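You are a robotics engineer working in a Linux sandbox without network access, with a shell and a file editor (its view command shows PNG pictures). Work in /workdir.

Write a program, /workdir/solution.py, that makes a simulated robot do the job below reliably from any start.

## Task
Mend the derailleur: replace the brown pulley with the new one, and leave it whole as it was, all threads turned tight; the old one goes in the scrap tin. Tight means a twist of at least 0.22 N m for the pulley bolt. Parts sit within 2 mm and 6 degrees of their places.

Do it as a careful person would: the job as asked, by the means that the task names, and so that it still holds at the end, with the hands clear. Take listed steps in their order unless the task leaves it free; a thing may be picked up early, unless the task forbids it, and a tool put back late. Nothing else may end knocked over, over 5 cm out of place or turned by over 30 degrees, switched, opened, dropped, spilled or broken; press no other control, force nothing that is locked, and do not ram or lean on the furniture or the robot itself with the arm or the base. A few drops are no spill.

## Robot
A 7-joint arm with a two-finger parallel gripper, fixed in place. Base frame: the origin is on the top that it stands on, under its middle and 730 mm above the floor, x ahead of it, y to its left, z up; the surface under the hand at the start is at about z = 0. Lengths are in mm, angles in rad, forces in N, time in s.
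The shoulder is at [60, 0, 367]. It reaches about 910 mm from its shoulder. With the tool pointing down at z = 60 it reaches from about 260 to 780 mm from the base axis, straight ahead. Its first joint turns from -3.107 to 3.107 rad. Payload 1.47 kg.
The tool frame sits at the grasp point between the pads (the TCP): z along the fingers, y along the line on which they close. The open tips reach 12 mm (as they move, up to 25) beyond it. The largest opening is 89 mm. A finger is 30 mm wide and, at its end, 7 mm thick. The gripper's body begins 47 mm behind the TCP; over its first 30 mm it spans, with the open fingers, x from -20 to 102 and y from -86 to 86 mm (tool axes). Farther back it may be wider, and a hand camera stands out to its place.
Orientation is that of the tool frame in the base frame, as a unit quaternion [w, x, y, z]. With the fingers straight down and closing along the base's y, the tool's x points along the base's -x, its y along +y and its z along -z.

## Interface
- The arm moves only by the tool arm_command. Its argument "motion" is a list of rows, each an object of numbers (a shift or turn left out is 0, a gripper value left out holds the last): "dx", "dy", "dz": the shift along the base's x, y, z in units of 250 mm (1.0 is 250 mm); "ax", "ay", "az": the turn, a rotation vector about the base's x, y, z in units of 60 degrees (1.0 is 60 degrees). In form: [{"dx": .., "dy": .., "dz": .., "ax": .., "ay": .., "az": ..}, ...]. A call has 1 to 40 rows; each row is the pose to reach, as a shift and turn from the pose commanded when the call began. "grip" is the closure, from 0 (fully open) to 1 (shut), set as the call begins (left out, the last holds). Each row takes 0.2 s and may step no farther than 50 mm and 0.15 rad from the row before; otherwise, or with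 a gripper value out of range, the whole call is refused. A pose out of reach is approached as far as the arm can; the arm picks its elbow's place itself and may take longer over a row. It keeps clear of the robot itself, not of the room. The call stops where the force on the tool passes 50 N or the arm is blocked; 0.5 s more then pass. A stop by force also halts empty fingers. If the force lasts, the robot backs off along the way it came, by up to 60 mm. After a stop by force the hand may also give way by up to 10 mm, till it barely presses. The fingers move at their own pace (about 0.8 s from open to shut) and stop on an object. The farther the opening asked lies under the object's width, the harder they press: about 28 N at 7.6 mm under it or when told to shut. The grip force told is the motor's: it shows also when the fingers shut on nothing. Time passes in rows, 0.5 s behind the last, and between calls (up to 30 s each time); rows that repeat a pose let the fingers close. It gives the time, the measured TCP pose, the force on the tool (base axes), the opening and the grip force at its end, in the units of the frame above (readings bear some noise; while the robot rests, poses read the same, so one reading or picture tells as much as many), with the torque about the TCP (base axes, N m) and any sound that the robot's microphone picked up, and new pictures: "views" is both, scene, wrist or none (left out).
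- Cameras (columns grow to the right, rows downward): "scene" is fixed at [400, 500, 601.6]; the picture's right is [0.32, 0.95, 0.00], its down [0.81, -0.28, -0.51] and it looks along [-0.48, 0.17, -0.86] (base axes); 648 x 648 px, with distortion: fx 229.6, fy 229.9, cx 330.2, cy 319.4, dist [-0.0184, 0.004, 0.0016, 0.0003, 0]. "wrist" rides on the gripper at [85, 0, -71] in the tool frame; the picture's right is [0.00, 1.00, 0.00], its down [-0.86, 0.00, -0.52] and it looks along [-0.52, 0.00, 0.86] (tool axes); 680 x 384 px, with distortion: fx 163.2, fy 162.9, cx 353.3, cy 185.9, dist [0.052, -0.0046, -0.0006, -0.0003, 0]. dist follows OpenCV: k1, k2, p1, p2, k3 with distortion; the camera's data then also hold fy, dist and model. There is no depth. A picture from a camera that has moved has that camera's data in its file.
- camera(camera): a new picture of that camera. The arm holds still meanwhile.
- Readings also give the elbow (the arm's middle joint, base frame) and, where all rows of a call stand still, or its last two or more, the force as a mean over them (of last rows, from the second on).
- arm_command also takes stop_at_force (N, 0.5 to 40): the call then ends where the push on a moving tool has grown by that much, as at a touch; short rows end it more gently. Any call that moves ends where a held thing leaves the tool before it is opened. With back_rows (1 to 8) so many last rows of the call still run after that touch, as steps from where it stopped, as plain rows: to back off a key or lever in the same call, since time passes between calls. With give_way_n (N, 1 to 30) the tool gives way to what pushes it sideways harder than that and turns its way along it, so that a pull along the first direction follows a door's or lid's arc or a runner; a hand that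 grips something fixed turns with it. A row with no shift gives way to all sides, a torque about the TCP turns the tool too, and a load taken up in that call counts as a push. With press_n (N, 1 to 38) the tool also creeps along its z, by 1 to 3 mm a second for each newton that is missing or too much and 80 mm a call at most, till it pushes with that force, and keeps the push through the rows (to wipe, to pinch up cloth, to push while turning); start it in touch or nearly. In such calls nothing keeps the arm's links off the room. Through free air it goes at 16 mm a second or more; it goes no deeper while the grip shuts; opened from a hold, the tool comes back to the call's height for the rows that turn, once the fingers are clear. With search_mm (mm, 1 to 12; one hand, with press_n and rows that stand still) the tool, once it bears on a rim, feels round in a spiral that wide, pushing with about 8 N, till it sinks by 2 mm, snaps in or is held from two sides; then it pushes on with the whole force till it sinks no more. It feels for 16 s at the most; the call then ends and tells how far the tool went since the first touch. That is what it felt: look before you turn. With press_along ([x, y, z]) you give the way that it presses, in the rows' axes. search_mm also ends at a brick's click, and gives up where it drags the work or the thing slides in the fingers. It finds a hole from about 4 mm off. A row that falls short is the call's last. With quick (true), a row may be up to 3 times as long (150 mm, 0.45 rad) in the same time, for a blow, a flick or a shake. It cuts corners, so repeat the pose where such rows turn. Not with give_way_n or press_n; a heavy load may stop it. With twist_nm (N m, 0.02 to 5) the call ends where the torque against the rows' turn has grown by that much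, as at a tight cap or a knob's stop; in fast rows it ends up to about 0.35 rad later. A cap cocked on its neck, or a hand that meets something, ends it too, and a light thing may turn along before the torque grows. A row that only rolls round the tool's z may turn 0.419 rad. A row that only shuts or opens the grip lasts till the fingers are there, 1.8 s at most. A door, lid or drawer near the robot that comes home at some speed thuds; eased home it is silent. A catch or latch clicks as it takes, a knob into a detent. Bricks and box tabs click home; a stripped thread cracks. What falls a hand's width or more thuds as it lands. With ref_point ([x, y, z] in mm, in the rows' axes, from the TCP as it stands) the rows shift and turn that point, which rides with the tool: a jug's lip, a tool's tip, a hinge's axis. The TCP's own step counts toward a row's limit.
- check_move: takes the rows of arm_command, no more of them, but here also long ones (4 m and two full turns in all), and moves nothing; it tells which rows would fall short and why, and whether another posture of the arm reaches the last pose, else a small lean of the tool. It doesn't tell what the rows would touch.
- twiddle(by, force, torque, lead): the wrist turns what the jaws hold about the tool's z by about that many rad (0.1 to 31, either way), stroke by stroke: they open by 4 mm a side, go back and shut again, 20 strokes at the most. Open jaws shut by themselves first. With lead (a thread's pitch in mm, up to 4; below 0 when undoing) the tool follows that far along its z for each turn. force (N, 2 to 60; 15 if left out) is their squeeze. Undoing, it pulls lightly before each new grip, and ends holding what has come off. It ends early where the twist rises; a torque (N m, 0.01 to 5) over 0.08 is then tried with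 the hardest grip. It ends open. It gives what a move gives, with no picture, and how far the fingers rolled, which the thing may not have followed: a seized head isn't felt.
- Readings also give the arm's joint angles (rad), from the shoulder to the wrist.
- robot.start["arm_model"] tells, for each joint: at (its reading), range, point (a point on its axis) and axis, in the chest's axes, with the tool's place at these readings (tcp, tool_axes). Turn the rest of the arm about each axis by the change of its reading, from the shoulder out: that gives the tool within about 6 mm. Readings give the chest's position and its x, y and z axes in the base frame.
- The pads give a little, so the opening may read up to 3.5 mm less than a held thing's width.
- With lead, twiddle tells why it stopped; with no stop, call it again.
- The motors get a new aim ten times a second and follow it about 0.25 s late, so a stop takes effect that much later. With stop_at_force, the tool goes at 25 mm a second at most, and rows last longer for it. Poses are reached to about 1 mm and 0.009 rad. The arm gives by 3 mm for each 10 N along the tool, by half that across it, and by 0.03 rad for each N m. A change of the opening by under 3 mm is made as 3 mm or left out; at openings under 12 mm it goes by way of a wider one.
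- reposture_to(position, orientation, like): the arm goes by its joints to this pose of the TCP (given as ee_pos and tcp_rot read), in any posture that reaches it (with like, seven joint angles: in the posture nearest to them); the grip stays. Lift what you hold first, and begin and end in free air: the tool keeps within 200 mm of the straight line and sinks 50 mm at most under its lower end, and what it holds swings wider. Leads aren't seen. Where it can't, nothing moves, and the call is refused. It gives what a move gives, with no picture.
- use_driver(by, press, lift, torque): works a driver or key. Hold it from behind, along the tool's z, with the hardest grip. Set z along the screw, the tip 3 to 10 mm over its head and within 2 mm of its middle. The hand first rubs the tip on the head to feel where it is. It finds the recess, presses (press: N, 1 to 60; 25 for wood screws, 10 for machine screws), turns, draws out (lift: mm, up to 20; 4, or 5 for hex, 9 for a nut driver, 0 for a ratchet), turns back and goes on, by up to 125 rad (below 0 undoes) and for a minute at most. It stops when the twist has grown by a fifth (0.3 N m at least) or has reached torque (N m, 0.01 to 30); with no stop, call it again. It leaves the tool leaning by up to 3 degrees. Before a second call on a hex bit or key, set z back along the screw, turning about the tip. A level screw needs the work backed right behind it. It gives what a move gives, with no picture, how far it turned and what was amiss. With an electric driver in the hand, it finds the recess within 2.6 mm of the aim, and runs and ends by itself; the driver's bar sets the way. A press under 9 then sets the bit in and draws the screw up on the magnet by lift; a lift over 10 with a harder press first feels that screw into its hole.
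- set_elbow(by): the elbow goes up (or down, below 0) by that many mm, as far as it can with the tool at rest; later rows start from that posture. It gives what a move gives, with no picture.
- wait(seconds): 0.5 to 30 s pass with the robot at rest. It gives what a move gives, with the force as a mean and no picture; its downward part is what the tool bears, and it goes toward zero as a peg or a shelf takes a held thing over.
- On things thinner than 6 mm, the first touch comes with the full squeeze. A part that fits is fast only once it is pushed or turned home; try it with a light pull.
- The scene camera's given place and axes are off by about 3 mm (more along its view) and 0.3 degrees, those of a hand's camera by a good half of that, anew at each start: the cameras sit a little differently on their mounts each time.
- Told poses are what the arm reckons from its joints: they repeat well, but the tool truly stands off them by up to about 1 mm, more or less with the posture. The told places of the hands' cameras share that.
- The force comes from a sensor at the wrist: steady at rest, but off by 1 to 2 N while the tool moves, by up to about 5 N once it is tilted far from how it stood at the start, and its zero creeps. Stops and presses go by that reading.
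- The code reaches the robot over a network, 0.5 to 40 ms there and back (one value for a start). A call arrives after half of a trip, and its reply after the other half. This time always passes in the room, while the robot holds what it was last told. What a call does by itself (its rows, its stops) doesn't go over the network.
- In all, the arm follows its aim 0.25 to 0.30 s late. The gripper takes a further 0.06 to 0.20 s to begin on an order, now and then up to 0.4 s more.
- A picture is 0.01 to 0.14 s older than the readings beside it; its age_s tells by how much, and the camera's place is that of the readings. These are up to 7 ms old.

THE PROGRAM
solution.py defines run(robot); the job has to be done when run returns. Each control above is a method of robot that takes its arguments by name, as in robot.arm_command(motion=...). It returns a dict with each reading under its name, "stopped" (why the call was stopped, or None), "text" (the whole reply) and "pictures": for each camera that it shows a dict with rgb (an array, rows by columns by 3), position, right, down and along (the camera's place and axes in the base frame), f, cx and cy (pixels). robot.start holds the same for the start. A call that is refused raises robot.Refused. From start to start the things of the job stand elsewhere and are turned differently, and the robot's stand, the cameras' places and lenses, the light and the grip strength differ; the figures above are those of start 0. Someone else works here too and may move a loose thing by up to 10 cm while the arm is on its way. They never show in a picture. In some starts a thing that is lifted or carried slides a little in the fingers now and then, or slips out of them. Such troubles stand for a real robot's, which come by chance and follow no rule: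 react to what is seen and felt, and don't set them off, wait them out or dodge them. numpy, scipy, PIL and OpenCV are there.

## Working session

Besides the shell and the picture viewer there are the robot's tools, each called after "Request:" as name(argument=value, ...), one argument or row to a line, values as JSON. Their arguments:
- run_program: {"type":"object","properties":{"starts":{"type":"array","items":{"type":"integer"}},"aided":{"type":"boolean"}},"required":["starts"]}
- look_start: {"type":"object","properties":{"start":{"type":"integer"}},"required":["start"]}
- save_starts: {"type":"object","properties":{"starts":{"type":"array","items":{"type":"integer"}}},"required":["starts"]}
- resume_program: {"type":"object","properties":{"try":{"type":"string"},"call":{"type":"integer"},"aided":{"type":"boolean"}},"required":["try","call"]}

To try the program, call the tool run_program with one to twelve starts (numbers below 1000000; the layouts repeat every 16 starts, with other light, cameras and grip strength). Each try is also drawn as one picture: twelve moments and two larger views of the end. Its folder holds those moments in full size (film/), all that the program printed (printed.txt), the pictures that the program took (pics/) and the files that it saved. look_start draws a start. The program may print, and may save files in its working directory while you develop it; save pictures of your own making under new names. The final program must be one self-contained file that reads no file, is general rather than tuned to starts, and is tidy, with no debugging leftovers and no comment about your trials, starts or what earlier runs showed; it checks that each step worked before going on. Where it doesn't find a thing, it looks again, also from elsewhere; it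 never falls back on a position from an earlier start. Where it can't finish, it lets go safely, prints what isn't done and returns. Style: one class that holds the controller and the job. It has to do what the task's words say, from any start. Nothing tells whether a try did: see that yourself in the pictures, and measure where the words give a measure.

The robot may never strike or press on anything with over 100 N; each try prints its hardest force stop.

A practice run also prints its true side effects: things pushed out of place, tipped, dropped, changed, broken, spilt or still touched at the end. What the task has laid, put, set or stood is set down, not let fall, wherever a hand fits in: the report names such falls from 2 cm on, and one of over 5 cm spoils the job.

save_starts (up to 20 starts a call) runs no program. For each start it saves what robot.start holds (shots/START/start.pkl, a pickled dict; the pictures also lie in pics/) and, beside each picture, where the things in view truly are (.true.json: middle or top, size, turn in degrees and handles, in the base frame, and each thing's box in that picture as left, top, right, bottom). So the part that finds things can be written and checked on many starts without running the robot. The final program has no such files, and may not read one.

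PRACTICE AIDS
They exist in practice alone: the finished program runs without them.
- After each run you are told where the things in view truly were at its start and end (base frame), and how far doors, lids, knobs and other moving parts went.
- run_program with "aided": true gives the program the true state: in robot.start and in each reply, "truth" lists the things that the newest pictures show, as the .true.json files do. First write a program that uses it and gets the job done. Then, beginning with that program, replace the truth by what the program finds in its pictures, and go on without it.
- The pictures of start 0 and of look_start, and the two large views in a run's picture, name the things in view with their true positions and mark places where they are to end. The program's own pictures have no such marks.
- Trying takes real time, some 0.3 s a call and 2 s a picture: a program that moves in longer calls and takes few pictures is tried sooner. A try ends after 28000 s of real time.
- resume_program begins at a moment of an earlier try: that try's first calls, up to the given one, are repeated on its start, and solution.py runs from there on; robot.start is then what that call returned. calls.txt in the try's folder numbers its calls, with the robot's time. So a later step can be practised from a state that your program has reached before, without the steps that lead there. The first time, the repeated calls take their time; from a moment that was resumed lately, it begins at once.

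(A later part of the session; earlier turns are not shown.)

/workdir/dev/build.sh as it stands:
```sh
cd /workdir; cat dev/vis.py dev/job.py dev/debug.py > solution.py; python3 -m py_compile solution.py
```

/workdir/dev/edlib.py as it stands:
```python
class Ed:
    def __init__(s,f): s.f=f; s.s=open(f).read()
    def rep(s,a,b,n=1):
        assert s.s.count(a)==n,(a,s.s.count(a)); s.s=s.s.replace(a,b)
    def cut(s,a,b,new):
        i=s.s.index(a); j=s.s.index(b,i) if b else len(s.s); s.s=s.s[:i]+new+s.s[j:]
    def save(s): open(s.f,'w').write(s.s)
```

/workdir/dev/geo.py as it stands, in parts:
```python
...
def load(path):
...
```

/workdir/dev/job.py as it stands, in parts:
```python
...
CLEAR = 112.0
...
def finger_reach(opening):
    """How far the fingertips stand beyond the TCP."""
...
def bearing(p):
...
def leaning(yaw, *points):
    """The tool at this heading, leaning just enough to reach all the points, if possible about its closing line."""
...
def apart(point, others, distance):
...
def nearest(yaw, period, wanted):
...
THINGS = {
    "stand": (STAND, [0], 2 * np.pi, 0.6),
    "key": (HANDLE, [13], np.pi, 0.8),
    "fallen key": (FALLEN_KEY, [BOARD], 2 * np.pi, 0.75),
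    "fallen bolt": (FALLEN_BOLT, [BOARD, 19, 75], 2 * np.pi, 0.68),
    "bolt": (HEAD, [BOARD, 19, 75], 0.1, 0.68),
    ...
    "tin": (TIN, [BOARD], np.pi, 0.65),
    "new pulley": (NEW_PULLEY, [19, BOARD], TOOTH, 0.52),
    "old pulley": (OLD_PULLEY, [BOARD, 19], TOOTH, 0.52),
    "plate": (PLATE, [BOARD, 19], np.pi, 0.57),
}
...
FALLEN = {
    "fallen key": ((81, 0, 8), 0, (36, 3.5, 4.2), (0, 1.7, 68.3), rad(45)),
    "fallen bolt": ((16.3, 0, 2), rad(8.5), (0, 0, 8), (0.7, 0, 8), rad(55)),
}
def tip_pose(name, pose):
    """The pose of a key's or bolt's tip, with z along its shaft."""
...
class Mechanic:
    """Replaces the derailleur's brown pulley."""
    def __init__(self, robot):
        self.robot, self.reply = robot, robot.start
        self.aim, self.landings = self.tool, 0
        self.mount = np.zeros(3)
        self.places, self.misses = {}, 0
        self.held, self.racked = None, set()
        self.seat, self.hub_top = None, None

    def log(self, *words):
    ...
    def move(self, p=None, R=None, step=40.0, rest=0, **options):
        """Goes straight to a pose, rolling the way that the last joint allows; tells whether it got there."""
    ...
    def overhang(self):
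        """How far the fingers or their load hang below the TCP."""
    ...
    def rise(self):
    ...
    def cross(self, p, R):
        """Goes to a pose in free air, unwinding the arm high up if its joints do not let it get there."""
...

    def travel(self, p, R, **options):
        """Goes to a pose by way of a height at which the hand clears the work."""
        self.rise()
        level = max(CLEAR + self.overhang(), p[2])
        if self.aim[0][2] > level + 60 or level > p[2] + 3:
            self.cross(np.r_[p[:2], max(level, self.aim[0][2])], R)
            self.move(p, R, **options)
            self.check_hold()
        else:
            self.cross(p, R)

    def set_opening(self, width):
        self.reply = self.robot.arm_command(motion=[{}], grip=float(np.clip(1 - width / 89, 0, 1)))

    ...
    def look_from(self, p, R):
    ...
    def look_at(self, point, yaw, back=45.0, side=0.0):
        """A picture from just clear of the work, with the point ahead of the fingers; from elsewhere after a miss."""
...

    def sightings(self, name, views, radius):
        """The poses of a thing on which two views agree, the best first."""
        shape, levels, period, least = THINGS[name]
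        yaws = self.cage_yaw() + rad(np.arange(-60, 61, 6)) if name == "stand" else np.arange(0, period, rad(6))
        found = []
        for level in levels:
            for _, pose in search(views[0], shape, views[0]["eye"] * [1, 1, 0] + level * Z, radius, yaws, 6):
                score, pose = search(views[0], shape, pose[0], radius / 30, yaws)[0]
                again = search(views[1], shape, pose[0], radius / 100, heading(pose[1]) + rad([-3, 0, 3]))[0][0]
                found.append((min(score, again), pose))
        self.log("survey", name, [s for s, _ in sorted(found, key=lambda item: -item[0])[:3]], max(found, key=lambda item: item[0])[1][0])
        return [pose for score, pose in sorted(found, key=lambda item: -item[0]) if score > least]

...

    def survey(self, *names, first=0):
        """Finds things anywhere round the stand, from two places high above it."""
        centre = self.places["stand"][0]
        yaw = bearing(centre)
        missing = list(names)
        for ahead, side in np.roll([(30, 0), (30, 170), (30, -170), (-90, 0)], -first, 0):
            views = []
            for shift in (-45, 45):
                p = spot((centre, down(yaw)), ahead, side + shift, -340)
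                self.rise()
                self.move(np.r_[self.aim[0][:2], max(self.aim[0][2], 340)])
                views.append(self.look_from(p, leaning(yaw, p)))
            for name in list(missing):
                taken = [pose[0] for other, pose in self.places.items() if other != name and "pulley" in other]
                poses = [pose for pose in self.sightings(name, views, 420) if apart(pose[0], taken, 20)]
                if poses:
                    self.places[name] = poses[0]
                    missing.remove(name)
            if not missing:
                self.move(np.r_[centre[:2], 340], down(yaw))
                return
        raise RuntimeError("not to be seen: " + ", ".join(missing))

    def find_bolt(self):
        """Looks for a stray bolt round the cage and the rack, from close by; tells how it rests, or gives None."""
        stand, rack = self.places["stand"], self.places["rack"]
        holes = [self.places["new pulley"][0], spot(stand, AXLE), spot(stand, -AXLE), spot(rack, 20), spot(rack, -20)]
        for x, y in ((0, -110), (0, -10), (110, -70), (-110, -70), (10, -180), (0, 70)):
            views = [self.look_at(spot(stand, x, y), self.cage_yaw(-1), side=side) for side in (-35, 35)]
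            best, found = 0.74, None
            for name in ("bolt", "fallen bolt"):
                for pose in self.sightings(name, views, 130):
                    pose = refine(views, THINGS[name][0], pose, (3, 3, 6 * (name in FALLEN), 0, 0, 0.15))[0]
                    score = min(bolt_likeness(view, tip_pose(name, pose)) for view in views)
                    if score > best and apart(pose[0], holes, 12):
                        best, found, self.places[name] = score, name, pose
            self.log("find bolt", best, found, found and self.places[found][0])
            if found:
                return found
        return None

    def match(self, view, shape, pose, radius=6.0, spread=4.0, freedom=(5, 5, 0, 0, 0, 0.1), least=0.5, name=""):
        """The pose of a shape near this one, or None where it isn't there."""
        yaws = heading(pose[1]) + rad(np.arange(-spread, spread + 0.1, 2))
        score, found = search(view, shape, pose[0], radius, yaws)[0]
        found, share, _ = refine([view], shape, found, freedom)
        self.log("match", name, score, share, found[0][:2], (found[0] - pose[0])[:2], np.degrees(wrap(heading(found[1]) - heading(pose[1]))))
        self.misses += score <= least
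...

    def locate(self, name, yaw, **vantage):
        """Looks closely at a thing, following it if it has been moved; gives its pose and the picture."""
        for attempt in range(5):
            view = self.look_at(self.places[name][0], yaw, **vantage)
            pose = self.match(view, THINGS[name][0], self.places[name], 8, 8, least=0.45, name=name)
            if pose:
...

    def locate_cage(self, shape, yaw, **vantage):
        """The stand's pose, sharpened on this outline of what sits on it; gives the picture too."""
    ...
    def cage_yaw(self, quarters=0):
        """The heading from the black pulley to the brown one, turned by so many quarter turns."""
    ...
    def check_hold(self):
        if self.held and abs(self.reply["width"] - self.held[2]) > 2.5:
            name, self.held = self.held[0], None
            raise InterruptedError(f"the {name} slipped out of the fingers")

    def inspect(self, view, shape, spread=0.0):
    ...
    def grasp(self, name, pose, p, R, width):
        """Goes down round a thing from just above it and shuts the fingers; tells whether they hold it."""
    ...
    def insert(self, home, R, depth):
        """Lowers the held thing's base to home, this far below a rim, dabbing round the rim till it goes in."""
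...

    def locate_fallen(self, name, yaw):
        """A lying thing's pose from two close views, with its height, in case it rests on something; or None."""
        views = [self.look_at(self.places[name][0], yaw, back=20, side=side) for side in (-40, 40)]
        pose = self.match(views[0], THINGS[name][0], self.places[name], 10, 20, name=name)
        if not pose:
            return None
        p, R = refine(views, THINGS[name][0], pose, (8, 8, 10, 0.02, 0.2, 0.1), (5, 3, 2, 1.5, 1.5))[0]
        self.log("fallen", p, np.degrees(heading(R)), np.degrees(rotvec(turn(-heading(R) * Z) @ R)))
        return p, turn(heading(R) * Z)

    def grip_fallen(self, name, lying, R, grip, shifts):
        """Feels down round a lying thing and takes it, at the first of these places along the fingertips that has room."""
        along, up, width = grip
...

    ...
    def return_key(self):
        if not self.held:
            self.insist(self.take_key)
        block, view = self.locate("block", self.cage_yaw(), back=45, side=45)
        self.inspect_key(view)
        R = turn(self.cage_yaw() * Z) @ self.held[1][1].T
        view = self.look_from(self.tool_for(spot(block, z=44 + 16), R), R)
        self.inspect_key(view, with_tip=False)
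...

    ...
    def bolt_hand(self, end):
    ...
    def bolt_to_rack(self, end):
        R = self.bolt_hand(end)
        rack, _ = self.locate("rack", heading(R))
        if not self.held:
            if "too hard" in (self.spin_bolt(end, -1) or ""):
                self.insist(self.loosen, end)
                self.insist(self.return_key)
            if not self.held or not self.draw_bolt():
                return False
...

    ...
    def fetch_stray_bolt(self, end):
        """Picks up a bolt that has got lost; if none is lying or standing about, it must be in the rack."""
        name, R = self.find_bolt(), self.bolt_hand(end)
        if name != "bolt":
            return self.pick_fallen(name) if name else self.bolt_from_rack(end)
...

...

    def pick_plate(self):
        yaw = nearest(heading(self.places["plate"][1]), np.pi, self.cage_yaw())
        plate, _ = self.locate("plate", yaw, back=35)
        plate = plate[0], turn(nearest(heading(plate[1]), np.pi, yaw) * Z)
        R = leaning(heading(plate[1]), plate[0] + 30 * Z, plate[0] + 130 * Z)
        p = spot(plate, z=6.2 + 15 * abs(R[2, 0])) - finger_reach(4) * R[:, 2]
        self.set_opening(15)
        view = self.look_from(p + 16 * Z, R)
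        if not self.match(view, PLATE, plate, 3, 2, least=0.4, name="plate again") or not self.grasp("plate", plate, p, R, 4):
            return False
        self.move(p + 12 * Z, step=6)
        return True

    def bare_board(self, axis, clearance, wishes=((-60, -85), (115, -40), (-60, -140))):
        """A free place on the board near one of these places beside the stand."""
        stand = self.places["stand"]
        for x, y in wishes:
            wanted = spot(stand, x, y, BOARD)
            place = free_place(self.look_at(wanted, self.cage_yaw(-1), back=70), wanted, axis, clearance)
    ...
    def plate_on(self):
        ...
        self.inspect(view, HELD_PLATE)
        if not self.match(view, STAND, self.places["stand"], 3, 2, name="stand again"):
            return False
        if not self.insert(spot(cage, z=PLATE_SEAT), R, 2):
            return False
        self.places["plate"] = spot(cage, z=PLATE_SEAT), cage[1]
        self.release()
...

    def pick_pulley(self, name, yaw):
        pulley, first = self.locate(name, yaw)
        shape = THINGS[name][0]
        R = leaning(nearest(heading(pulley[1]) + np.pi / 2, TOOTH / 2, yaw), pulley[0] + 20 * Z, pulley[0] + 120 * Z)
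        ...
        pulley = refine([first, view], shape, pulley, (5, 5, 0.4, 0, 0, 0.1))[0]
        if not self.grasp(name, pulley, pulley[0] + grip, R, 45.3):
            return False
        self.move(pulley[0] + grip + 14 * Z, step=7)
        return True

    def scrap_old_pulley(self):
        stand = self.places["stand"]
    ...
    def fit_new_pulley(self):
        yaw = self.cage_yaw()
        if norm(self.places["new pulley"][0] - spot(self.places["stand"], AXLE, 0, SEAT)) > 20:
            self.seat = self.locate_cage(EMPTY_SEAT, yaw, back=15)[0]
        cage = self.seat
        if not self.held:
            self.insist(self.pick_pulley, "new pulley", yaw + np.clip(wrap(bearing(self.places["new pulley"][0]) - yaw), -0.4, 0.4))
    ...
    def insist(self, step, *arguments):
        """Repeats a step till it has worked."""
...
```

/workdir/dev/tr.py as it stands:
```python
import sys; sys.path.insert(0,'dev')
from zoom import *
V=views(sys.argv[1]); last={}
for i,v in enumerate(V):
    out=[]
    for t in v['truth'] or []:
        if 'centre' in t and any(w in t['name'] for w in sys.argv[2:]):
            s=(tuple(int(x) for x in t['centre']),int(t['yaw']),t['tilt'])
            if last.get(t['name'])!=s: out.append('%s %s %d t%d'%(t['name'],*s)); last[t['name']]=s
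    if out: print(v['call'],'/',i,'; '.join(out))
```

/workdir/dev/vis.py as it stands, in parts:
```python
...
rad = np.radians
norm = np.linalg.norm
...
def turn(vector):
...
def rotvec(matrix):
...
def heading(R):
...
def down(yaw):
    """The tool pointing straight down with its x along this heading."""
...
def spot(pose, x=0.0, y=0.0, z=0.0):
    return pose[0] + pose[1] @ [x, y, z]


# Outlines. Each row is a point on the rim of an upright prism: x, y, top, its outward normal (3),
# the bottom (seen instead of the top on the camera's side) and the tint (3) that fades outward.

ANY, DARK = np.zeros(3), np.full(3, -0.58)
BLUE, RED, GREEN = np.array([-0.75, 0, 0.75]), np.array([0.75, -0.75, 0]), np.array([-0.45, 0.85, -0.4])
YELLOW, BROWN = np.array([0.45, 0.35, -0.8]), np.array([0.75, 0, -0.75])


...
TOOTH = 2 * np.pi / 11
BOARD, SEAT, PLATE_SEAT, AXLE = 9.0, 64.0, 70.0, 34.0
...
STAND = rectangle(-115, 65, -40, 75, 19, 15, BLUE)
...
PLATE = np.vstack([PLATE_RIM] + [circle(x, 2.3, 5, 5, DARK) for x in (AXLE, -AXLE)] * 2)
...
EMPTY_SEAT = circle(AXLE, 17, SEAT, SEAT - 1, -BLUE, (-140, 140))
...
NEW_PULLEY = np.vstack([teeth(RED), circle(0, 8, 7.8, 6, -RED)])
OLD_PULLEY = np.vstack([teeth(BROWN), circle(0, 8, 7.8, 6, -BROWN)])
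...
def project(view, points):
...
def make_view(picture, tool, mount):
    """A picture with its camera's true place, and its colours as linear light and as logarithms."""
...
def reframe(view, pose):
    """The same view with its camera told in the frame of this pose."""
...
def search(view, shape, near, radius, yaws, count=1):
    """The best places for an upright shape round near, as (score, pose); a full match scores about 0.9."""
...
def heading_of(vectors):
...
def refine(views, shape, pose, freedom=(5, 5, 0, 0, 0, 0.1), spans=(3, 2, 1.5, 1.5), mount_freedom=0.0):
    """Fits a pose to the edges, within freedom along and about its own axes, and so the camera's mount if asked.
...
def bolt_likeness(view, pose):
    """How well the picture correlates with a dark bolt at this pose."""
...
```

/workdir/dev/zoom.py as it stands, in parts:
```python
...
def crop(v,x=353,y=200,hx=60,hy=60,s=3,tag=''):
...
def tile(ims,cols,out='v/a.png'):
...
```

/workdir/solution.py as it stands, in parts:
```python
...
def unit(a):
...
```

```bash
cd /workdir; sh dev/build.sh; cmp solution.py dev/solution_037.py && echo restored; ls runs/038_start84; grep -B2 -A12 "STEP 5 " runs/037_start80/log.txt | cut -c1-170 | tail -11; grep "dab bolt" runs/037_start77/log.txt | head -8 | cut -c1-110; grep "twiddle\|inspect \[" runs/037_start77/log.txt | head -8 | cut -c1-170
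```

```text
restored
calls.txt
film
film.png
pics
printed.txt
slip.png
solution.py
123/18 match stand 0.90 0.74 [208.3 513.3] [0.10 0.05] 0.00
123/18 match cage 0.92 0.97 [209.1 513.2] [0.84 -0.17] 0.17
123/18 match head 0.96 1.00 [233.2 490.6] [0.05 1.48] 0.00
127/18    STOP arm_command stopped in row 1: the force on the tool changed by as much as was aske [233.3 489.1 101.1] [0.20 0.10 0.70] 16.80
127/18 grasp stopped stopped in row 1: the force on the tool changed by as much as was asked; the commanded pose now lies on the row's line, as far along as the tool got 
127/18 RETRY bolt_to_rack
130/19 match rack 0.96 1.00 [293.6 626.8] [0.20 0.19] 0.47
132/20 match stand 0.89 0.77 [208.6 513.5] [0.34 0.15] -0.05
132/20 match cage 0.93 0.93 [208.9 512.9] [0.26 -0.61] 0.28
132/20 match head 0.96 1.00 [233.1 490.2] [0.13 1.40] -0.00
137/20 grasp bolt [-0.13 -0.14 0.27] [-0.23 0.06 0.27] 8.10 [-0.30 0.60 0.20] 23.90
151/17 dab bolt [0.57 -0.16] [0.07 0.64 8.50] [-0.20 -0.10 0.40]
154/17 dab bolt [0.07 0.24] [-0.23 0.04 7.20] [-0.10 0.20 0.00]
157/17 dab bolt [-0.23 0.24] [-0.03 -1.06 6.20] [0.00 -0.10 0.20]
160/17 dab bolt [1.27 0.64] [1.37 0.64 8.20] [0.00 0.20 0.40]
163/17 dab bolt [-1.03 0.54] [-1.33 0.04 5.90] [0.30 0.00 -0.10]
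166/17 dab bolt [0.97 -0.36] [0.87 -0.36 7.70] [0.00 0.00 0.10]
169/17 dab bolt [-0.13 2.24] [0.27 1.54 8.30] [-0.30 -0.10 0.20]
172/17 dab bolt [-1.53 -1.56] [-1.03 -1.36 -0.70] [-0.30 -0.70 2.20]
141/16 twiddle 340.50  36.50 [-0.79 0.03 38.5] 14.40 -14.00
143/16 twiddle 392.60 it has come off its thread and is still held 36.50 [-1.19 -0.67 43.8] 8.10 -13.27
149/17 inspect [0.93 0.88 0.61 0.43 0.37 0.25 0.17] 0.95 [-0.74 -0.80 0.00]
185/19 twiddle 516.90  36.40 [-0.59 0.62 39.2] 14.40 -14.00
187/19 twiddle 567.60 it has come off its thread and is still held 36.30 [-0.99 0.32 41.9] 8.10 -13.09
193/20 inspect [0.93 0.78 0.53 0.47 0.37 0.22 0.05] 0.95 [-0.08 -0.77 0.00]
213/24 inspect [0.90 0.90 0.90 0.88 0.84 0.78 0.71] 0.90 [0.37 -0.11 -0.00]
253/32 inspect [0.77 0.70 0.51 0.31 0.15 0.14 0.17] 0.79 [0.56 0.73 -0.00]
```

View /workdir/runs/038_start84/slip.png

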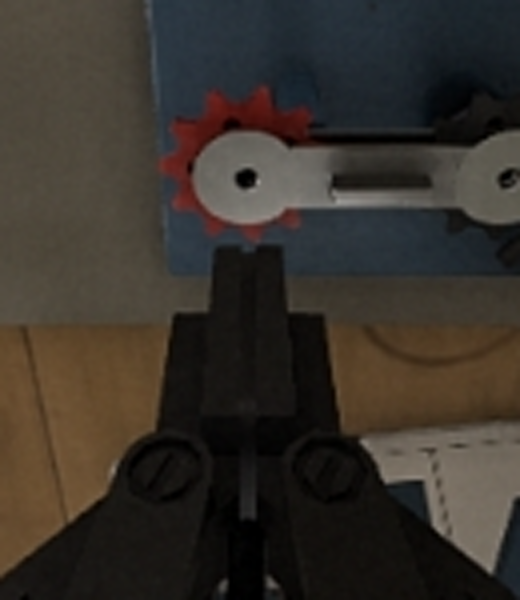

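```bash
cd /workdir; cp dev/job.py dev/job_v6.py; cp dev/vis.py dev/vis_v6.py; cat dev/resume.py; ls runs/*/views.pkl 2>/dev/null | wc -l; cat > /tmp/ed.py <<'E'
import sys; sys.path.insert(0,'dev')
from edlib import Ed
j=Ed('dev/job.py')
j.rep('(NEW_PULLEY, [19, BOARD],','(NEW_PULLEY, [19, BOARD, SEAT],')
j.rep('(OLD_PULLEY, [BOARD, 19],','(OLD_PULLEY, [BOARD, 19, SEAT],')
j.rep('(PLATE, [BOARD, 19],','(PLATE, [BOARD, 19, PLATE_SEAT],')
j.rep('def sightings(self, name, views, radius):','def sightings(self, name, views, radius, leeway=0.0):')
j.rep('if score > least]','if score > least - leeway]')
j.cut('    def survey(','    def find_bolt','''    def survey(self, *names, first=0):
        """Finds things anywhere round the stand from pairs of places high above it, less strictly in a second round."""
        stand = self.places["stand"]
        centre, yaw, missing = stand[0], bearing(stand[0]), list(names)
        for k in range(8):
            ahead, side = ((30, 0), (30, 170), (30, -170), (-90, 0))[(first + k) % 4]
            views = []
            for shift in (-45, 45):
                p = spot((centre, down(yaw)), ahead, side + shift, -340)
                self.rise()
                self.move(np.r_[self.aim[0][:2], max(self.aim[0][2], 340)])
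                views.append(self.look_from(p, leaning(yaw, p)))
            for name in list(missing):
                pulleys = [pose[0] for other, pose in self.places.items() if other != name and "pulley" in other]
                taken = [spot(stand, -AXLE), *pulleys] if "pulley" in name else []
                poses = [pose for pose in self.sightings(name, views, 420, 0.08 * (k > 3)) if apart(pose[0], taken, 20)]
                if poses:
                    self.places[name] = poses[0]
                    missing.remove(name)
            if not missing:
                self.move(np.r_[centre[:2], 340], down(yaw))
                return
        raise RuntimeError("not to be seen: " + ", ".join(missing))

''')
j.cut('    def find_bolt','    def match(','''    def find_bolt(self):
        """Looks for a stray bolt round the cage and the rack, from close by; tells how it rests, or gives None."""
        stand, rack = self.places["stand"], self.places["rack"]
        dark_spots = [self.places["new pulley"][0], spot(stand, AXLE), spot(stand, -AXLE),
                      *(spot(rack, x) for x in (-46, -20, 20, 46))]
        best, found = 0.72, None
        for x, y in ((0, -110), (0, -10), (110, -70), (-110, -70), (10, -180), (0, 70)):
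            views = [self.look_at(spot(stand, x, y), self.cage_yaw(-1), side=side) for side in (-35, 35)]
            for name in ("bolt", "fallen bolt"):
                for pose in self.sightings(name, views, 130):
                    pose = refine(views, THINGS[name][0], pose, (3, 3, 6 * (name in FALLEN), 0, 0, 0.15))[0]
                    score = min(bolt_likeness(view, tip_pose(name, pose)) for view in views)
                    if score > best and apart(pose[0], dark_spots, 10):
                        best, found, self.places[name] = score, name, pose
            self.log("find bolt", best, found, found and self.places[found][0])
            if best > 0.86:
                break
        return found

''')
j.rep('''        name, R = self.find_bolt(), self.bolt_hand(end)
''','''        R = self.bolt_hand(end)
        # It may have lodged between the fingers' links, so they are opened low over the board first.
        self.travel(self.bare_board(0 * X, 30) + 42 * Z, R, stop_at_force=8)
        self.set_opening(40)
        self.set_opening(8)
        name = self.find_bolt()
''')
j.rep('''or not self.grasp("plate", plate, p, R, 4):
''','''or not self.grasp("plate", plate, p, R, 4):
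            self.survey("plate", first=self.misses)
''')
j.rep('''R, 45.3):
''','''R, 45.3):
            self.survey(name, first=self.misses)
''')
j.rep('''        if not self.held:
            self.insist(self.pick_pulley, "old pulley", self.cage_yaw())
''','''        if not self.held:
            if not apart(self.locate("old pulley", self.cage_yaw())[0][0], [tin[0]], 35):
                return True
            if not self.pick_pulley("old pulley", self.cage_yaw()):
                return False
''')
j.rep('''        if norm(self.places["new pulley"][0] - spot(self.places["stand"], AXLE, 0, SEAT)) > 20:
            self.seat = self.locate_cage(EMPTY_SEAT, yaw, back=15)[0]
        cage = self.seat
''','''        cage = self.seat = self.seat or self.locate_cage(EMPTY_SEAT, yaw, back=60 if self.held else 15)[0]
''')
j.rep('''        if not self.match(view, STAND, self.places["stand"], 3, 2, name="stand again"):
            return False
        if not self.insert(spot(cage, AXLE, 0, SEAT + 0.3), R, 2):
            return False
''','''        if not self.match(view, STAND, self.places["stand"], 3, 2, name="stand again") or not self.insert(spot(cage, AXLE, 0, SEAT + 0.3), R, 2):
            self.seat = None
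            return False
''')
j.save()
E
python3 /tmp/ed.py; sh dev/build.sh; python3 - <<'E'
import pickle
for r in ('037_start72','037_start82'):
    print([(k,c) for k,c,_ in pickle.load(open('/workdir/runs/%s/states.pkl'%r,'rb'))])
E
```

```text
import sys,pickle,glob,re
d=glob.glob('/workdir/runs/%s*'%sys.argv[1])[0]
S=pickle.load(open(d+'/states.pkl','rb'))
k,call,blob=[x for x in S if x[0]==int(sys.argv[2])][0]
t=float(re.search(r'=== STEP %d .* t (\S+)'%k,open(d+'/log.txt').read())[1])
call=min((l.split() for l in open(d+'/calls.txt') if l[0].isdigit()),key=lambda w:abs(float(w[1])-t))[0]
s=open('/workdir/solution.py').read().replace('_RESUME = None','_RESUME = %r'%blob)
open('/workdir/solution.py','w').write(s); print('call',call)
59
[(0, 0), (1, 18), (2, 50), (3, 72), (4, 85), (5, 107), (6, 130), (7, 150), (8, 170), (9, 202), (10, 246), (11, 265), (12, 286), (13, 305), (14, 326), (15, 359), (16, 380)]
[(0, 0), (1, 18), (2, 50), (3, 72), (4, 84), (5, 106), (6, 129), (7, 149), (8, 169), (9, 201), (10, 233), (11, 258), (12, 279), (13, 298), (14, 319), (15, 358), (16, 389)]
```

```bash
cd /workdir; cat > /tmp/ed.py <<'E'
import sys; sys.path.insert(0,'dev')
from edlib import Ed
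j=Ed('dev/job.py')
j.rep('''self.locate("old pulley", self.cage_yaw())[0][0], [tin[0]]''','''self.places["old pulley"][0], [tin[0]]''')
j.save()
E
python3 /tmp/ed.py; cat > dev/exp_drop.py <<'E'


_cross, _steps2 = Mechanic.cross, Mechanic.steps


def _dropping_cross(self, p, R):
    if self.held and _PLAN and _PLAN[0][0] == self.held[0]:
        share = _PLAN.pop(0)[1]
        a = self.aim[0]
        self.move(a + share * (p - a), R if share > 0.5 else None)
        self.log("=== dropped", self.held[0], share)
        self.move(self.aim[0] + 25 * unit(p - a) * (0 < share < 1), step=8, grip=1 - (self.held[2] + 10) / 89)
        self.set_opening(self.held[2] + 10)
        self.set_opening(0)
        self.check_hold()
    _cross(self, p, R)


Mechanic.cross = _dropping_cross
Mechanic.steps = lambda self: _steps2(self)[:_COUNT]
E
cat > dev/mkdrop.sh <<'E'
cd /workdir; sh dev/build.sh; python3 dev/resume.py $1 $2; cat dev/exp_drop.py >> solution.py; echo "_COUNT, _PLAN = $3, $4" >> solution.py
E
sh dev/mkdrop.sh 037_start72 7 3 '[("old pulley",0),("old pulley",0.55),("new pulley",0),("new pulley",1),("plate",0.4),("plate",1)]'
```

```text
call 150
```

Request:
resume_program(
  try="037_start72",
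  call=150,
  aided=true,
)

```text
start 72: the program ran to its end; ended at 913 s after 370 calls; force stops 5, the hardest at 50 N; side effects: none; picture: runs/039_start72/film.png
truly, at the start (base frame, mm): black pulley middle [339.0, 453.0, 68.0], turned 135.0 degrees; new pulley middle [265.0, 668.0, 23.0], turned 135.0 degrees; cage plate middle [314.0, 477.0, 77.0], turned 135.0 degrees; brown pulley middle [290.0, 501.0, 68.0], turned 135.0 degrees; scrap tin top [527.0, 379.0, 13.0], turned 135.0 degrees; tee handle hex key middle [153.0, 599.0, 58.0], turned 135.0 degrees; derailleur leaflet middle [235.0, 214.0, 133.0], turned 136.0 degrees
truly, at the end (base frame, mm): black pulley middle [339.0, 454.0, 68.0], turned 134.0 degrees; new pulley middle [265.0, 668.0, 23.0], turned 135.0 degrees; cage plate middle [417.0, 495.0, 16.0], turned 135.0 degrees; pulley bolt middle [413.0, 576.0, 19.0], turned 75.0 degrees; pulley bolt middle [385.0, 605.0, 19.0], turned 75.0 degrees; brown pulley middle [248.0, 474.0, 25.0], turned 102.0 degrees; scrap tin top [527.0, 379.0, 13.0], turned 135.0 degrees; clamped derailleur middle [320.0, 448.0, 38.0], turned 135.0 degrees; tee handle hex key middle [150.0, 598.0, 58.0], turned 135.0 degrees; repair board middle [343.0, 506.0, 22.0], turned 135.0 degrees; derailleur leaflet middle [235.0, 214.0, 133.0], turned 136.0 degrees; scrap tin middle [527.0, 379.0, 21.0], turned 135.0 degrees
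the old pulley slipped out of the fingers
Stopped: scrap old pulley does not work
Not done: put the brown pulley in the tin; fit the new pulley; put the plate back
```

```bash
cd /workdir; sed -n '/dropped/,$p' runs/039_start72/log.txt | sed 's/the commanded pose.*now lies[^[]*//' | cut -c1-170 | head -24; python3 dev/tr.py 039_start72 "brown" | head; grep "50 N\|passed" runs/039_start72/log.txt | cut -c1-160 | head -3; python3 dev/zoom.py 039_start72 3,4,8,9 353 180 130 130 1.5
```

```text
14/2 === dropped old pulley 0
17/2 SLIP the old pulley slipped out of the fingers [289.1 501.1 136.6]
20/4 match tin 0.98 1.00 [525.5 378.0] [0.09 0.12] -0.03
22/5 match old pulley 0.28 0.16 [292.1 498.2] [2.84 -2.48] 1.79
28/7 survey old pulley [0.70 0.64 0.45] [264.5 666.6 19.0]
34/9 survey old pulley [0.68 0.63 0.42] [265.6 666.1 19.0]
40/11 survey old pulley [0.74 0.71 0.47] [264.8 666.8 19.0]
46/13 survey old pulley [0.50 0.47 0.42] [247.8 471.8 19.0]
52/15 survey old pulley [0.70 0.65 0.45] [264.8 666.8 19.0]
56/16 match old pulley 0.88 0.92 [247.5 472.4] [0.89 1.28] 3.40
59/16 SHORT [247.5 472.4 65.7] [5.39 7.55 10.2] [1.30 -1.17 -0.31] [0.85 0.61 0.33 2.06 -0.41 0.51 -1.00]
60/16 SHORT [252.9 479.9 75.9] [-7.70 -8.60 -11.4] [-1.44 1.45 0.73] [0.84 0.63 0.34 2.06 -0.40 0.52 -1.02]
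60/17 match pulley again 0.71 0.75 [248.5 471.8] [0.96 -0.56] -0.18
60/17 pulley z [-0.40 0.40 2.03]
61/17    STOP arm_command stopped in row 2: the force on the tool changed by as much as was aske [243.5 474.9 55.5] [-3.70 -3.00 2.70] 63.40
61/17 grasp stopped stopped in row 2: the force on the tool changed by as much as was asked; [-4.10 2.51 13.8]
68/19 survey old pulley [0.68 0.61 0.44] [265.4 666.3 19.0]
74/21 survey old pulley [0.74 0.70 0.44] [264.2 667.4 19.0]
80/23 survey old pulley [0.51 0.48 0.42] [247.7 471.9 19.0]
86/25 survey old pulley [0.71 0.65 0.46] [264.7 667.2 19.0]
92/27 survey old pulley [0.70 0.65 0.46] [265.5 666.4 19.0]
93/27 RETRY scrap_old_pulley
96/28 match tin 0.98 1.00 [525.4 378.2] [-0.12 0.18] -0.05
98/29 match old pulley 0.86 0.93 [247.7 472.5] [2.80 -0.83] -2.80
3 / 0 brown pulley (290, 502, 68) 134 t0
18 / 3 brown pulley (248, 474, 25) 102 t180
101/29    STOP arm_command stopped in row 2: the force on the tool passed its limit at 50 N (the  [247.8 473.3 84.7] [-2.10 -0.40 1.40] 62.30
198/59    STOP arm_command stopped in row 1: the force on the tool passed its limit at 50 N (the  [246.6 474.6 68.5] [-4.80 -3.10 0.70] 62.30
239/72    STOP arm_command stopped in row 2: the force on the tool passed its limit at 50 N (the  [247.8 473.2 84.8] [-0.90 -1.30 1.50] 61.60
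```

View /workdir/v/a.png

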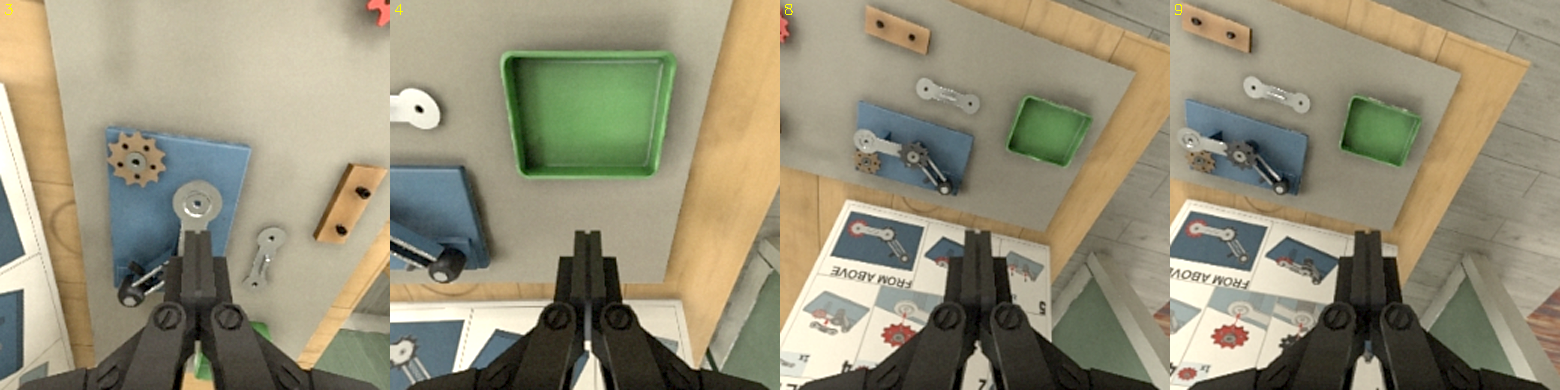

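```bash
cd /workdir; cat > /tmp/ed.py <<'E'
import sys; sys.path.insert(0,'dev')
from edlib import Ed
j=Ed('dev/job.py')
j.cut('    def travel(','    def set_opening','''    def travel(self, p, R):
        """Goes to a pose by way of a height at which the hand clears the work, and gently below that."""
        self.rise()
        level = max(CLEAR + self.overhang(), p[2])
        if self.aim[0][2] > level + 60:
            self.cross(np.r_[p[:2], self.aim[0][2]], R)
        self.cross(np.r_[p[:2], level], R)
        if level > p[2]:
            self.move(p, R, stop_at_force=8)
            self.check_hold()

''')
import re
j.s,n=re.subn(r'(self\.travel\(.*), stop_at_force=8\)',r'\1)',j.s); print(n)
j.rep('''    def pick_pulley(self, name, yaw):
        pulley, first = self.locate(name, yaw)
''','''    def side_on(self, point, yaw):
        """This heading or, for a thing that lies low beside the derailleur, one at which the fingers close along that."""
        spine = [spot(self.places["stand"], x, y) for x, y in ((AXLE, 0), (0, 0), (-AXLE, 0), (-67, 30), (-100, 60))]
        if point[2] > 40 or apart(point, spine, 90):
            return yaw
        return nearest(heading_of(point - min(spine, key=lambda p: norm(p - point))), np.pi, self.cage_yaw(-0.7))

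    def pick_pulley(self, name, yaw):
        pulley, first = self.locate(name, yaw)
        yaw = self.side_on(pulley[0], yaw)
''')
j.save()
E
python3 /tmp/ed.py; sh dev/mkdrop.sh 037_start72 7 3 '[("old pulley",0),("old pulley",0.55),("new pulley",0),("new pulley",1),("plate",0.4),("plate",1)]'
```

```text
3
call 150
```

Request:
resume_program(
  try="037_start72",
  call=150,
  aided=true,
)

```text
start 72: the program ran to its end; ended at 641 s after 141 calls; force stops 0; side effects: wm worn was dropped, not set down; picture: runs/040_start72/film.png
truly, at the start (base frame, mm): black pulley middle [339.0, 453.0, 68.0], turned 135.0 degrees; new pulley middle [265.0, 668.0, 23.0], turned 135.0 degrees; cage plate middle [314.0, 477.0, 77.0], turned 135.0 degrees; brown pulley middle [290.0, 501.0, 68.0], turned 135.0 degrees; scrap tin top [527.0, 379.0, 13.0], turned 135.0 degrees; tee handle hex key middle [153.0, 599.0, 58.0], turned 135.0 degrees; derailleur leaflet middle [235.0, 214.0, 133.0], turned 136.0 degrees
truly, at the end (base frame, mm): black pulley middle [338.0, 453.0, 68.0], turned 134.0 degrees; new pulley middle [265.0, 668.0, 23.0], turned 135.0 degrees; cage plate middle [417.0, 495.0, 16.0], turned 135.0 degrees; pulley bolt middle [413.0, 576.0, 19.0], turned 75.0 degrees; pulley bolt middle [385.0, 605.0, 19.0], turned 75.0 degrees; brown pulley middle [435.0, 428.0, 18.0], turned 32.0 degrees; scrap tin top [527.0, 379.0, 13.0], turned 135.0 degrees; scrap tin middle [527.0, 379.0, 21.0], turned 135.0 degrees; clamped derailleur middle [320.0, 448.0, 38.0], turned 135.0 degrees; repair board middle [343.0, 506.0, 22.0], turned 135.0 degrees; derailleur leaflet middle [235.0, 214.0, 133.0], turned 136.0 degrees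; tee handle hex key middle [150.0, 598.0, 58.0], turned 135.0 degrees
the old pulley slipped out of the fingers
the old pulley slipped out of the fingers
Stopped: scrap old pulley does not work
Not done: put the brown pulley in the tin; fit the new pulley; put the plate back
```

```bash
cd /workdir; sed -n '/dropped old pulley 0.55/,$p' runs/040_start72/log.txt | sed 's/the commanded pose.*now lies[^[]*//' | cut -c1-150 | head -20; python3 dev/tr.py 040_start72 "brown" | tail -3; python3 - <<'E'
import sys; sys.path.insert(0,'dev')
from zoom import *
from vis import *
V=views('040_start72'); ims=[]
for i in (len(V)-9,len(V)-2,len(V)-1):
    v=V[i]; w=make_view(v['pic'],v['tool'],v['mount']); x,y=project(w,np.array([435,428,18.])).astype(int); ims.append(crop(v,int(np.clip(x,60,620)),int(np.clip(y,60,324)),60,60,3,str(i)))
tile(ims,3)
E
```

```text
31/6 === dropped old pulley 0.55
34/6 SLIP the old pulley slipped out of the fingers [441.5 420.8 136.8]
37/8 match tin 0.98 1.00 [525.5 377.9] [0.06 -0.07] -0.04
39/9 match old pulley 0.27 0.17 [287.6 496.5] [-2.12 -4.00] -10.36
45/11 survey old pulley [0.71 0.66 0.38] [264.6 666.9 19.0]
51/13 survey old pulley [0.69 0.63 0.36] [265.6 665.8 19.0]
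57/15 survey old pulley [0.73 0.70 0.43] [264.3 667.1 19.0]
63/17 survey old pulley [0.47 0.46 0.42] [435.0 428.2 9.00]
69/19 survey old pulley [0.69 0.64 0.39] [264.6 666.6 19.0]
75/21 survey old pulley [0.70 0.63 0.36] [265.6 666.6 19.0]
81/23 survey old pulley [0.74 0.71 0.44] [264.2 667.1 19.0]
87/25 survey old pulley [0.46 0.45 0.42] [435.1 425.7 9.00]
91/26 match old pulley 0.63 0.48 [435.6 426.7] [0.57 1.05] 1.24
95/27 match pulley again 0.45 0.29 [438.2 425.2] [2.55 -1.49] -1.92
95/27 RETRY scrap_old_pulley
98/28 match tin 0.98 0.98 [525.4 378.1] [-0.15 0.20] -0.12
100/29 match old pulley 0.66 0.62 [435.5 427.0] [-0.10 0.33] -0.97
104/30 match pulley again 0.46 0.32 [438.6 423.9] [3.03 -3.10] -0.01
104/30 RETRY scrap_old_pulley
107/31 match tin 0.98 0.89 [525.4 377.9] [-0.04 -0.20] 0.23
3 / 0 brown pulley (290, 502, 68) 134 t0
18 / 3 brown pulley (290, 501, 68) 127 t0
35 / 7 brown pulley (435, 428, 18) 32 t21
```

View /workdir/v/a.png

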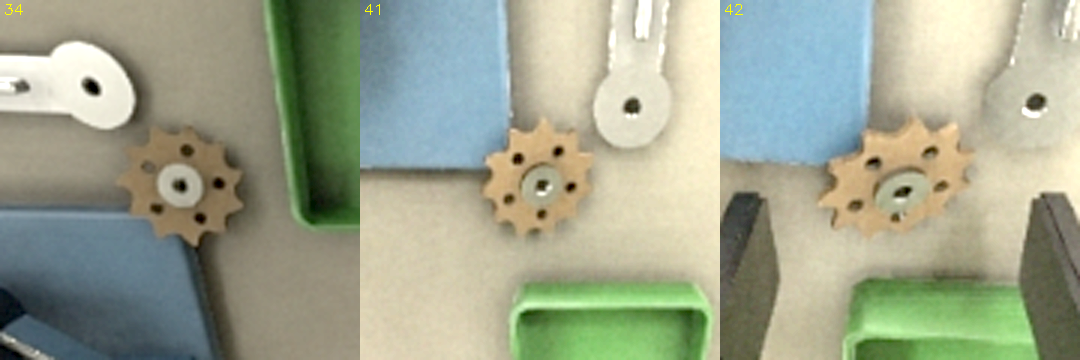

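```bash
cd /workdir; cat > /tmp/ed.py <<'E'
import sys; sys.path.insert(0,'dev')
from edlib import Ed
v=Ed('dev/vis.py')
v.rep('''    return pose[0] + pose[1] @ [x, y, z]
''','''    return pose[0] + pose[1] @ [x, y, z]


def levelled(pose):
    return pose[0], turn(heading(pose[1]) * Z)


def tilt_of(pose):
    return pose[1] @ levelled(pose)[1].T
''')
v.save()
j=Ed('dev/job.py')
j.rep('self.held, self.racked = None, set()','self.held, self.slipped, self.racked = None, set(), set()')
j.rep('''            name, self.held = self.held[0], None
''','''            name, self.held = self.held[0], None
            self.slipped.add(name)
''')
j.cut('''        yaws = heading(pose[1]) + rad(np.arange(-spread, spread + 0.1, 2))
        score, found''','''        self.log("match"''','''        own = reframe(view, pose)
        score, found = search(own, shape, np.zeros(3), radius, rad(np.arange(-spread, spread + 0.1, 2)))[0]
        (shift, spin), share, _ = refine([own], shape, found, freedom)
        found = spot(pose, *shift), pose[1] @ spin
''')
j.rep('THINGS[name][0], self.places[name], 8, 8,','THINGS[name][0], levelled(self.places[name]), 8, 8,')
j.cut('    def locate_fallen','    def grip_fallen','''    def locate_fallen(self, name, yaw):
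        """A fallen thing's pose from two close views, or None. A plate or pulley may lie tilted on an edge."""
        shape = THINGS[name][0]
        views = [self.look_at(self.places[name][0], yaw, back=20, side=side) for side in (-40, 40)]
        pose = self.match(views[0], shape, self.places[name], 10, 20, least=0.45, name=name)
        if not pose:
            return None
        pose = refine(views, shape, pose, (8, 8, 10, 0.02 if name in FALLEN else 0.3, 0.25, 0.1), (5, 5, 3, 2, 1.5, 1.5))[0]
        self.log("fallen", pose[0], np.degrees(heading(pose[1])), np.degrees(rotvec(tilt_of(pose))))
        return levelled(pose) if name in FALLEN or norm(rotvec(tilt_of(pose))) < rad(4) else pose

''')
j.cut('    def pick_plate','    def bare_board','''    def pick_plate(self):
        yaw = nearest(heading(self.places["plate"][1]), np.pi, self.cage_yaw())
        plate, _ = self.locate("plate", yaw, back=35)
        if "plate" in self.slipped:
            plate = self.locate_fallen("plate", yaw) or plate
        yaw, tilt = nearest(heading(plate[1]), np.pi, yaw), tilt_of(plate)
        plate = plate[0], tilt @ turn(yaw * Z)
        R = leaning(yaw, plate[0] + 30 * Z, plate[0] + 130 * Z)
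        p, R = spot(plate, z=6.2 + 15 * abs(R[2, 0])) - finger_reach(4) * tilt @ R[:, 2], tilt @ R
        self.set_opening(15)
        view = self.look_from(p + 16 * tilt @ Z, R)
        if not self.match(view, PLATE, plate, 3, 2, least=0.4, name="plate again") or not self.grasp("plate", plate, p, R, 4):
            self.survey("plate", first=self.misses)
            return False
        self.move(p + 12 * Z, step=6)
        return True

''')
j.cut('    def side_on','    def scrap_old','''    def pulley_yaw(self, pulley, yaw):
        """This heading, unless the fingers must close level on a tilted pulley or along the derailleur beside it."""
        point, up = pulley[0], pulley[1][:, 2]
        spine = [spot(self.places["stand"], x, y) for x, y in ((AXLE, 0), (0, 0), (-AXLE, 0), (-67, 30), (-100, 60))]
        if up[2] < np.cos(rad(8)):
            return heading_of(-up)
        if point[2] > 40 or apart(point, spine, 90):
            return yaw
        return nearest(heading_of(point - min(spine, key=lambda p: norm(p - point))), np.pi, self.cage_yaw(-0.7))

    def pick_pulley(self, name, yaw):
        pulley, first = self.locate(name, yaw)
        shape, tips = THINGS[name][0], -1.5
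        if name in self.slipped:
            pulley, tips = self.locate_fallen(name, yaw) or pulley, 0.5
        yaw, tilt = nearest(heading(pulley[1]) + np.pi / 2, TOOTH / 2, self.pulley_yaw(pulley, yaw)), tilt_of(pulley)
        R = leaning(yaw, pulley[0] + 20 * Z, pulley[0] + 120 * Z)
        grip, R = tilt @ ((tips + 5.5) * Z - (finger_reach(46) - 5.5) * R[:, 2]), tilt @ R
        self.set_opening(62)
        view = self.look_from(pulley[0] + grip + 25 * tilt @ Z, R)
        seen = self.match(view, shape, pulley, 3, 2, name="pulley again")
        pulley = refine([first, view], shape, pulley, (5, 5, 0.4, 0, 0, 0.1))[0]
        if not seen or not self.grasp(name, pulley, pulley[0] + grip, R, 45.3):
            self.survey(name, first=self.misses)
            return False
        self.move(pulley[0] + grip + 14 * Z, step=7)
        return True

''')
j.rep('TOOTH, 0.52),\n    "plate"','TOOTH, 0.47),\n    "plate"')
j.save()
E
python3 /tmp/ed.py; sh dev/mkdrop.sh 037_start72 7 3 '[("old pulley",0),("old pulley",0.55),("new pulley",0),("new pulley",1),("plate",0.4),("plate",1)]'
```

```text
call 150
```

Request:
resume_program(
  try="037_start72",
  call=150,
  aided=true,
)

```text
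start 72: the program ran to its end; ended at 847 s after 297 calls; force stops 0; side effects: none; picture: runs/041_start72/film.png
truly, at the start (base frame, mm): black pulley middle [339.0, 453.0, 68.0], turned 135.0 degrees; new pulley middle [265.0, 668.0, 23.0], turned 135.0 degrees; cage plate middle [314.0, 477.0, 77.0], turned 135.0 degrees; brown pulley middle [290.0, 501.0, 68.0], turned 135.0 degrees; scrap tin top [527.0, 379.0, 13.0], turned 135.0 degrees; tee handle hex key middle [153.0, 599.0, 58.0], turned 135.0 degrees; derailleur leaflet middle [235.0, 214.0, 133.0], turned 136.0 degrees
truly, at the end (base frame, mm): black pulley middle [338.0, 453.0, 69.0], turned 136.0 degrees; new pulley middle [290.0, 502.0, 68.0], turned -127.0 degrees; cage plate middle [376.0, 490.0, 21.0], turned 135.0 degrees; pulley bolt middle [413.0, 576.0, 19.0], turned 75.0 degrees; pulley bolt middle [385.0, 605.0, 19.0], turned 75.0 degrees; brown pulley middle [526.0, 377.0, 17.0], turned -159.0 degrees; scrap tin top [527.0, 379.0, 13.0], turned 135.0 degrees; clamped derailleur middle [320.0, 448.0, 38.0], turned 135.0 degrees; repair board middle [343.0, 506.0, 22.0], turned 135.0 degrees; scrap tin middle [527.0, 379.0, 21.0], turned 135.0 degrees; tee handle hex key middle [150.0, 598.0, 58.0], turned 135.0 degrees; derailleur leaflet middle [235.0, 214.0, 133.0], turned 136.0 degrees
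the old pulley slipped out of the fingers
the old pulley slipped out of the fingers
the new pulley slipped out of the fingers
the new pulley slipped out of the fingers
the plate slipped out of the fingers
Stopped: it found no way there; nothing moved
Not done: put the plate back
```

```bash
cd /workdir; grep "dropped\|fallen\|grasp\|RETRY\|SHORT\|dab\|reposture\|survey" runs/041_start72/log.txt | sed 's/the commanded pose.*now lies[^[]*//' | cut -c1-150 | head -40; python3 dev/tr.py 041_start72 "brown" "new pul" "plate" | tail -12 | cut -c1-150
```

```text
11/2 grasp old pulley [-0.01 0.23 -0.53] [-0.01 0.33 -0.43] 44.60 [-0.60 -0.60 0.30] 22.20
14/2 === dropped old pulley 0
26/7 fallen [289.8 500.6 63.5] 135.01 [-0.74 -0.00 -0.00]
32/8 grasp old pulley [-0.58 0.32 -0.36] [0.02 0.12 0.44] 44.60 [-0.50 -0.60 -0.10] 22.40
35/8 === dropped old pulley 0.55
49/13 survey old pulley [0.72 0.66 0.43] [264.6 666.2 19.0]
55/15 survey old pulley [0.69 0.62 0.41] [265.3 666.7 19.0]
61/17 survey old pulley [0.73 0.69 0.43] [264.7 666.9 19.0]
67/19 survey old pulley [0.50 0.48 0.41] [416.5 447.6 19.0]
75/22 fallen [415.2 446.3 15.3] 21.16 [-9.53 9.98 0.59]
81/23 grasp old pulley [-0.03 -0.70 -0.20] [0.27 1.30 2.00] 45.70 [-0.40 0.00 3.40] 21.20
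101/27 grasp new pulley [-0.31 0.10 -0.71] [0.29 0.20 -0.51] 45.70 [-0.60 -0.30 -0.10] 22.20
104/27 === dropped new pulley 0
116/31 survey new pulley [0.74 0.68 0.43] [227.8 646.8 19.0]
124/34 fallen [225.0 648.4 9.51] 30.38 [-1.59 -1.09 -0.00]
130/35 grasp new pulley [2.53 0.93 4.14] [0.13 1.93 5.44] 15.50 [-0.30 -1.40 8.60] 22.00
138/37 survey new pulley [0.79 0.74 0.45] [232.4 644.6 19.0]
139/37 RETRY pick_pulley
146/40 fallen [225.1 648.8 9.87] 29.96 [-1.93 -1.28 -0.00]
157/43 survey new pulley [0.73 0.67 0.42] [171.5 688.6 19.0]
158/43 RETRY pick_pulley
165/46 fallen [171.3 689.3 9.40] 2.54 [-0.61 0.21 0.00]
171/47 grasp new pulley [-0.32 0.59 0.13] [0.18 0.29 0.13] 44.60 [-0.70 -0.30 -0.10] 21.80
174/47 === dropped new pulley 1
186/51 survey new pulley [0.57 0.55 0.49] [298.0 529.4 19.0]
194/54 fallen [297.9 530.7 20.1] -1.88 [-0.31 -0.09 -0.00]
200/55 grasp new pulley [0.28 -0.01 -0.68] [0.08 0.09 -0.38] 44.60 [-0.60 0.00 0.00] 20.80
207/56 dab new pulley [0.06 1.64] [0.36 0.44 10.7] [-0.60 -0.30 3.30]
210/56 dab new pulley [-1.04 0.44] [-1.24 1.04 10.0] [-1.40 0.20 3.40]
213/56 dab new pulley [0.96 -1.16] [0.56 -0.96 9.42] [-0.60 -0.10 4.00]
216/56 dab new pulley [0.16 0.14] [0.06 0.94 8.62] [-1.40 0.10 3.20]
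241/59 grasp plate [0.31 0.78 0.09] [0.21 0.28 -0.21] 4.00 [-0.70 -0.10 0.20] 19.20
244/59 === dropped plate 0.40
258/64 survey plate [0.74 0.74 0.44] [372.3 484.1 9.00]
271/68 grasp stopped stopped in row 2: the force on the tool changed by as much as was asked; [1.18 1.53 7.89]
278/70 survey plate [0.44 0.42 0.39] [394.8 593.3 9.00]
284/72 survey plate [0.67 0.67 0.53] [372.7 487.5 19.0]
285/72 RETRY pick_plate
292/75 fallen [372.4 486.2 15.1] 134.80 [-24.4 24.4 -0.04]
294/75 SHORT [391.1 505.0 137.0] [5.19 -2.88 -0.20] [5.00 -5.06 -0.43] [0.91 1.38 0.18 0.37 -0.08 1.87 -1.36]
3 / 0 new pulley (265, 668, 23) 135 t0; cage plate (417, 495, 16) 135 t0; brown pulley (290, 502, 68) 134 t0
39 / 9 brown pulley (416, 448, 20) 21 t13
86 / 24 brown pulley (526, 377, 64) -159 t1
93 / 25 brown pulley (526, 377, 17) -159 t0
108 / 28 new pulley (226, 649, 13) 96 t180
135 / 36 new pulley (226, 649, 13) 95 t180
150 / 41 new pulley (172, 690, 13) 101 t180
178 / 48 new pulley (298, 532, 25) -166 t0
205 / 56 new pulley (291, 500, 92) -142 t62
233 / 57 new pulley (290, 502, 68) -127 t0
248 / 60 cage plate (374, 488, 22) 135 t40
275 / 69 cage plate (376, 490, 21) 135 t34
```

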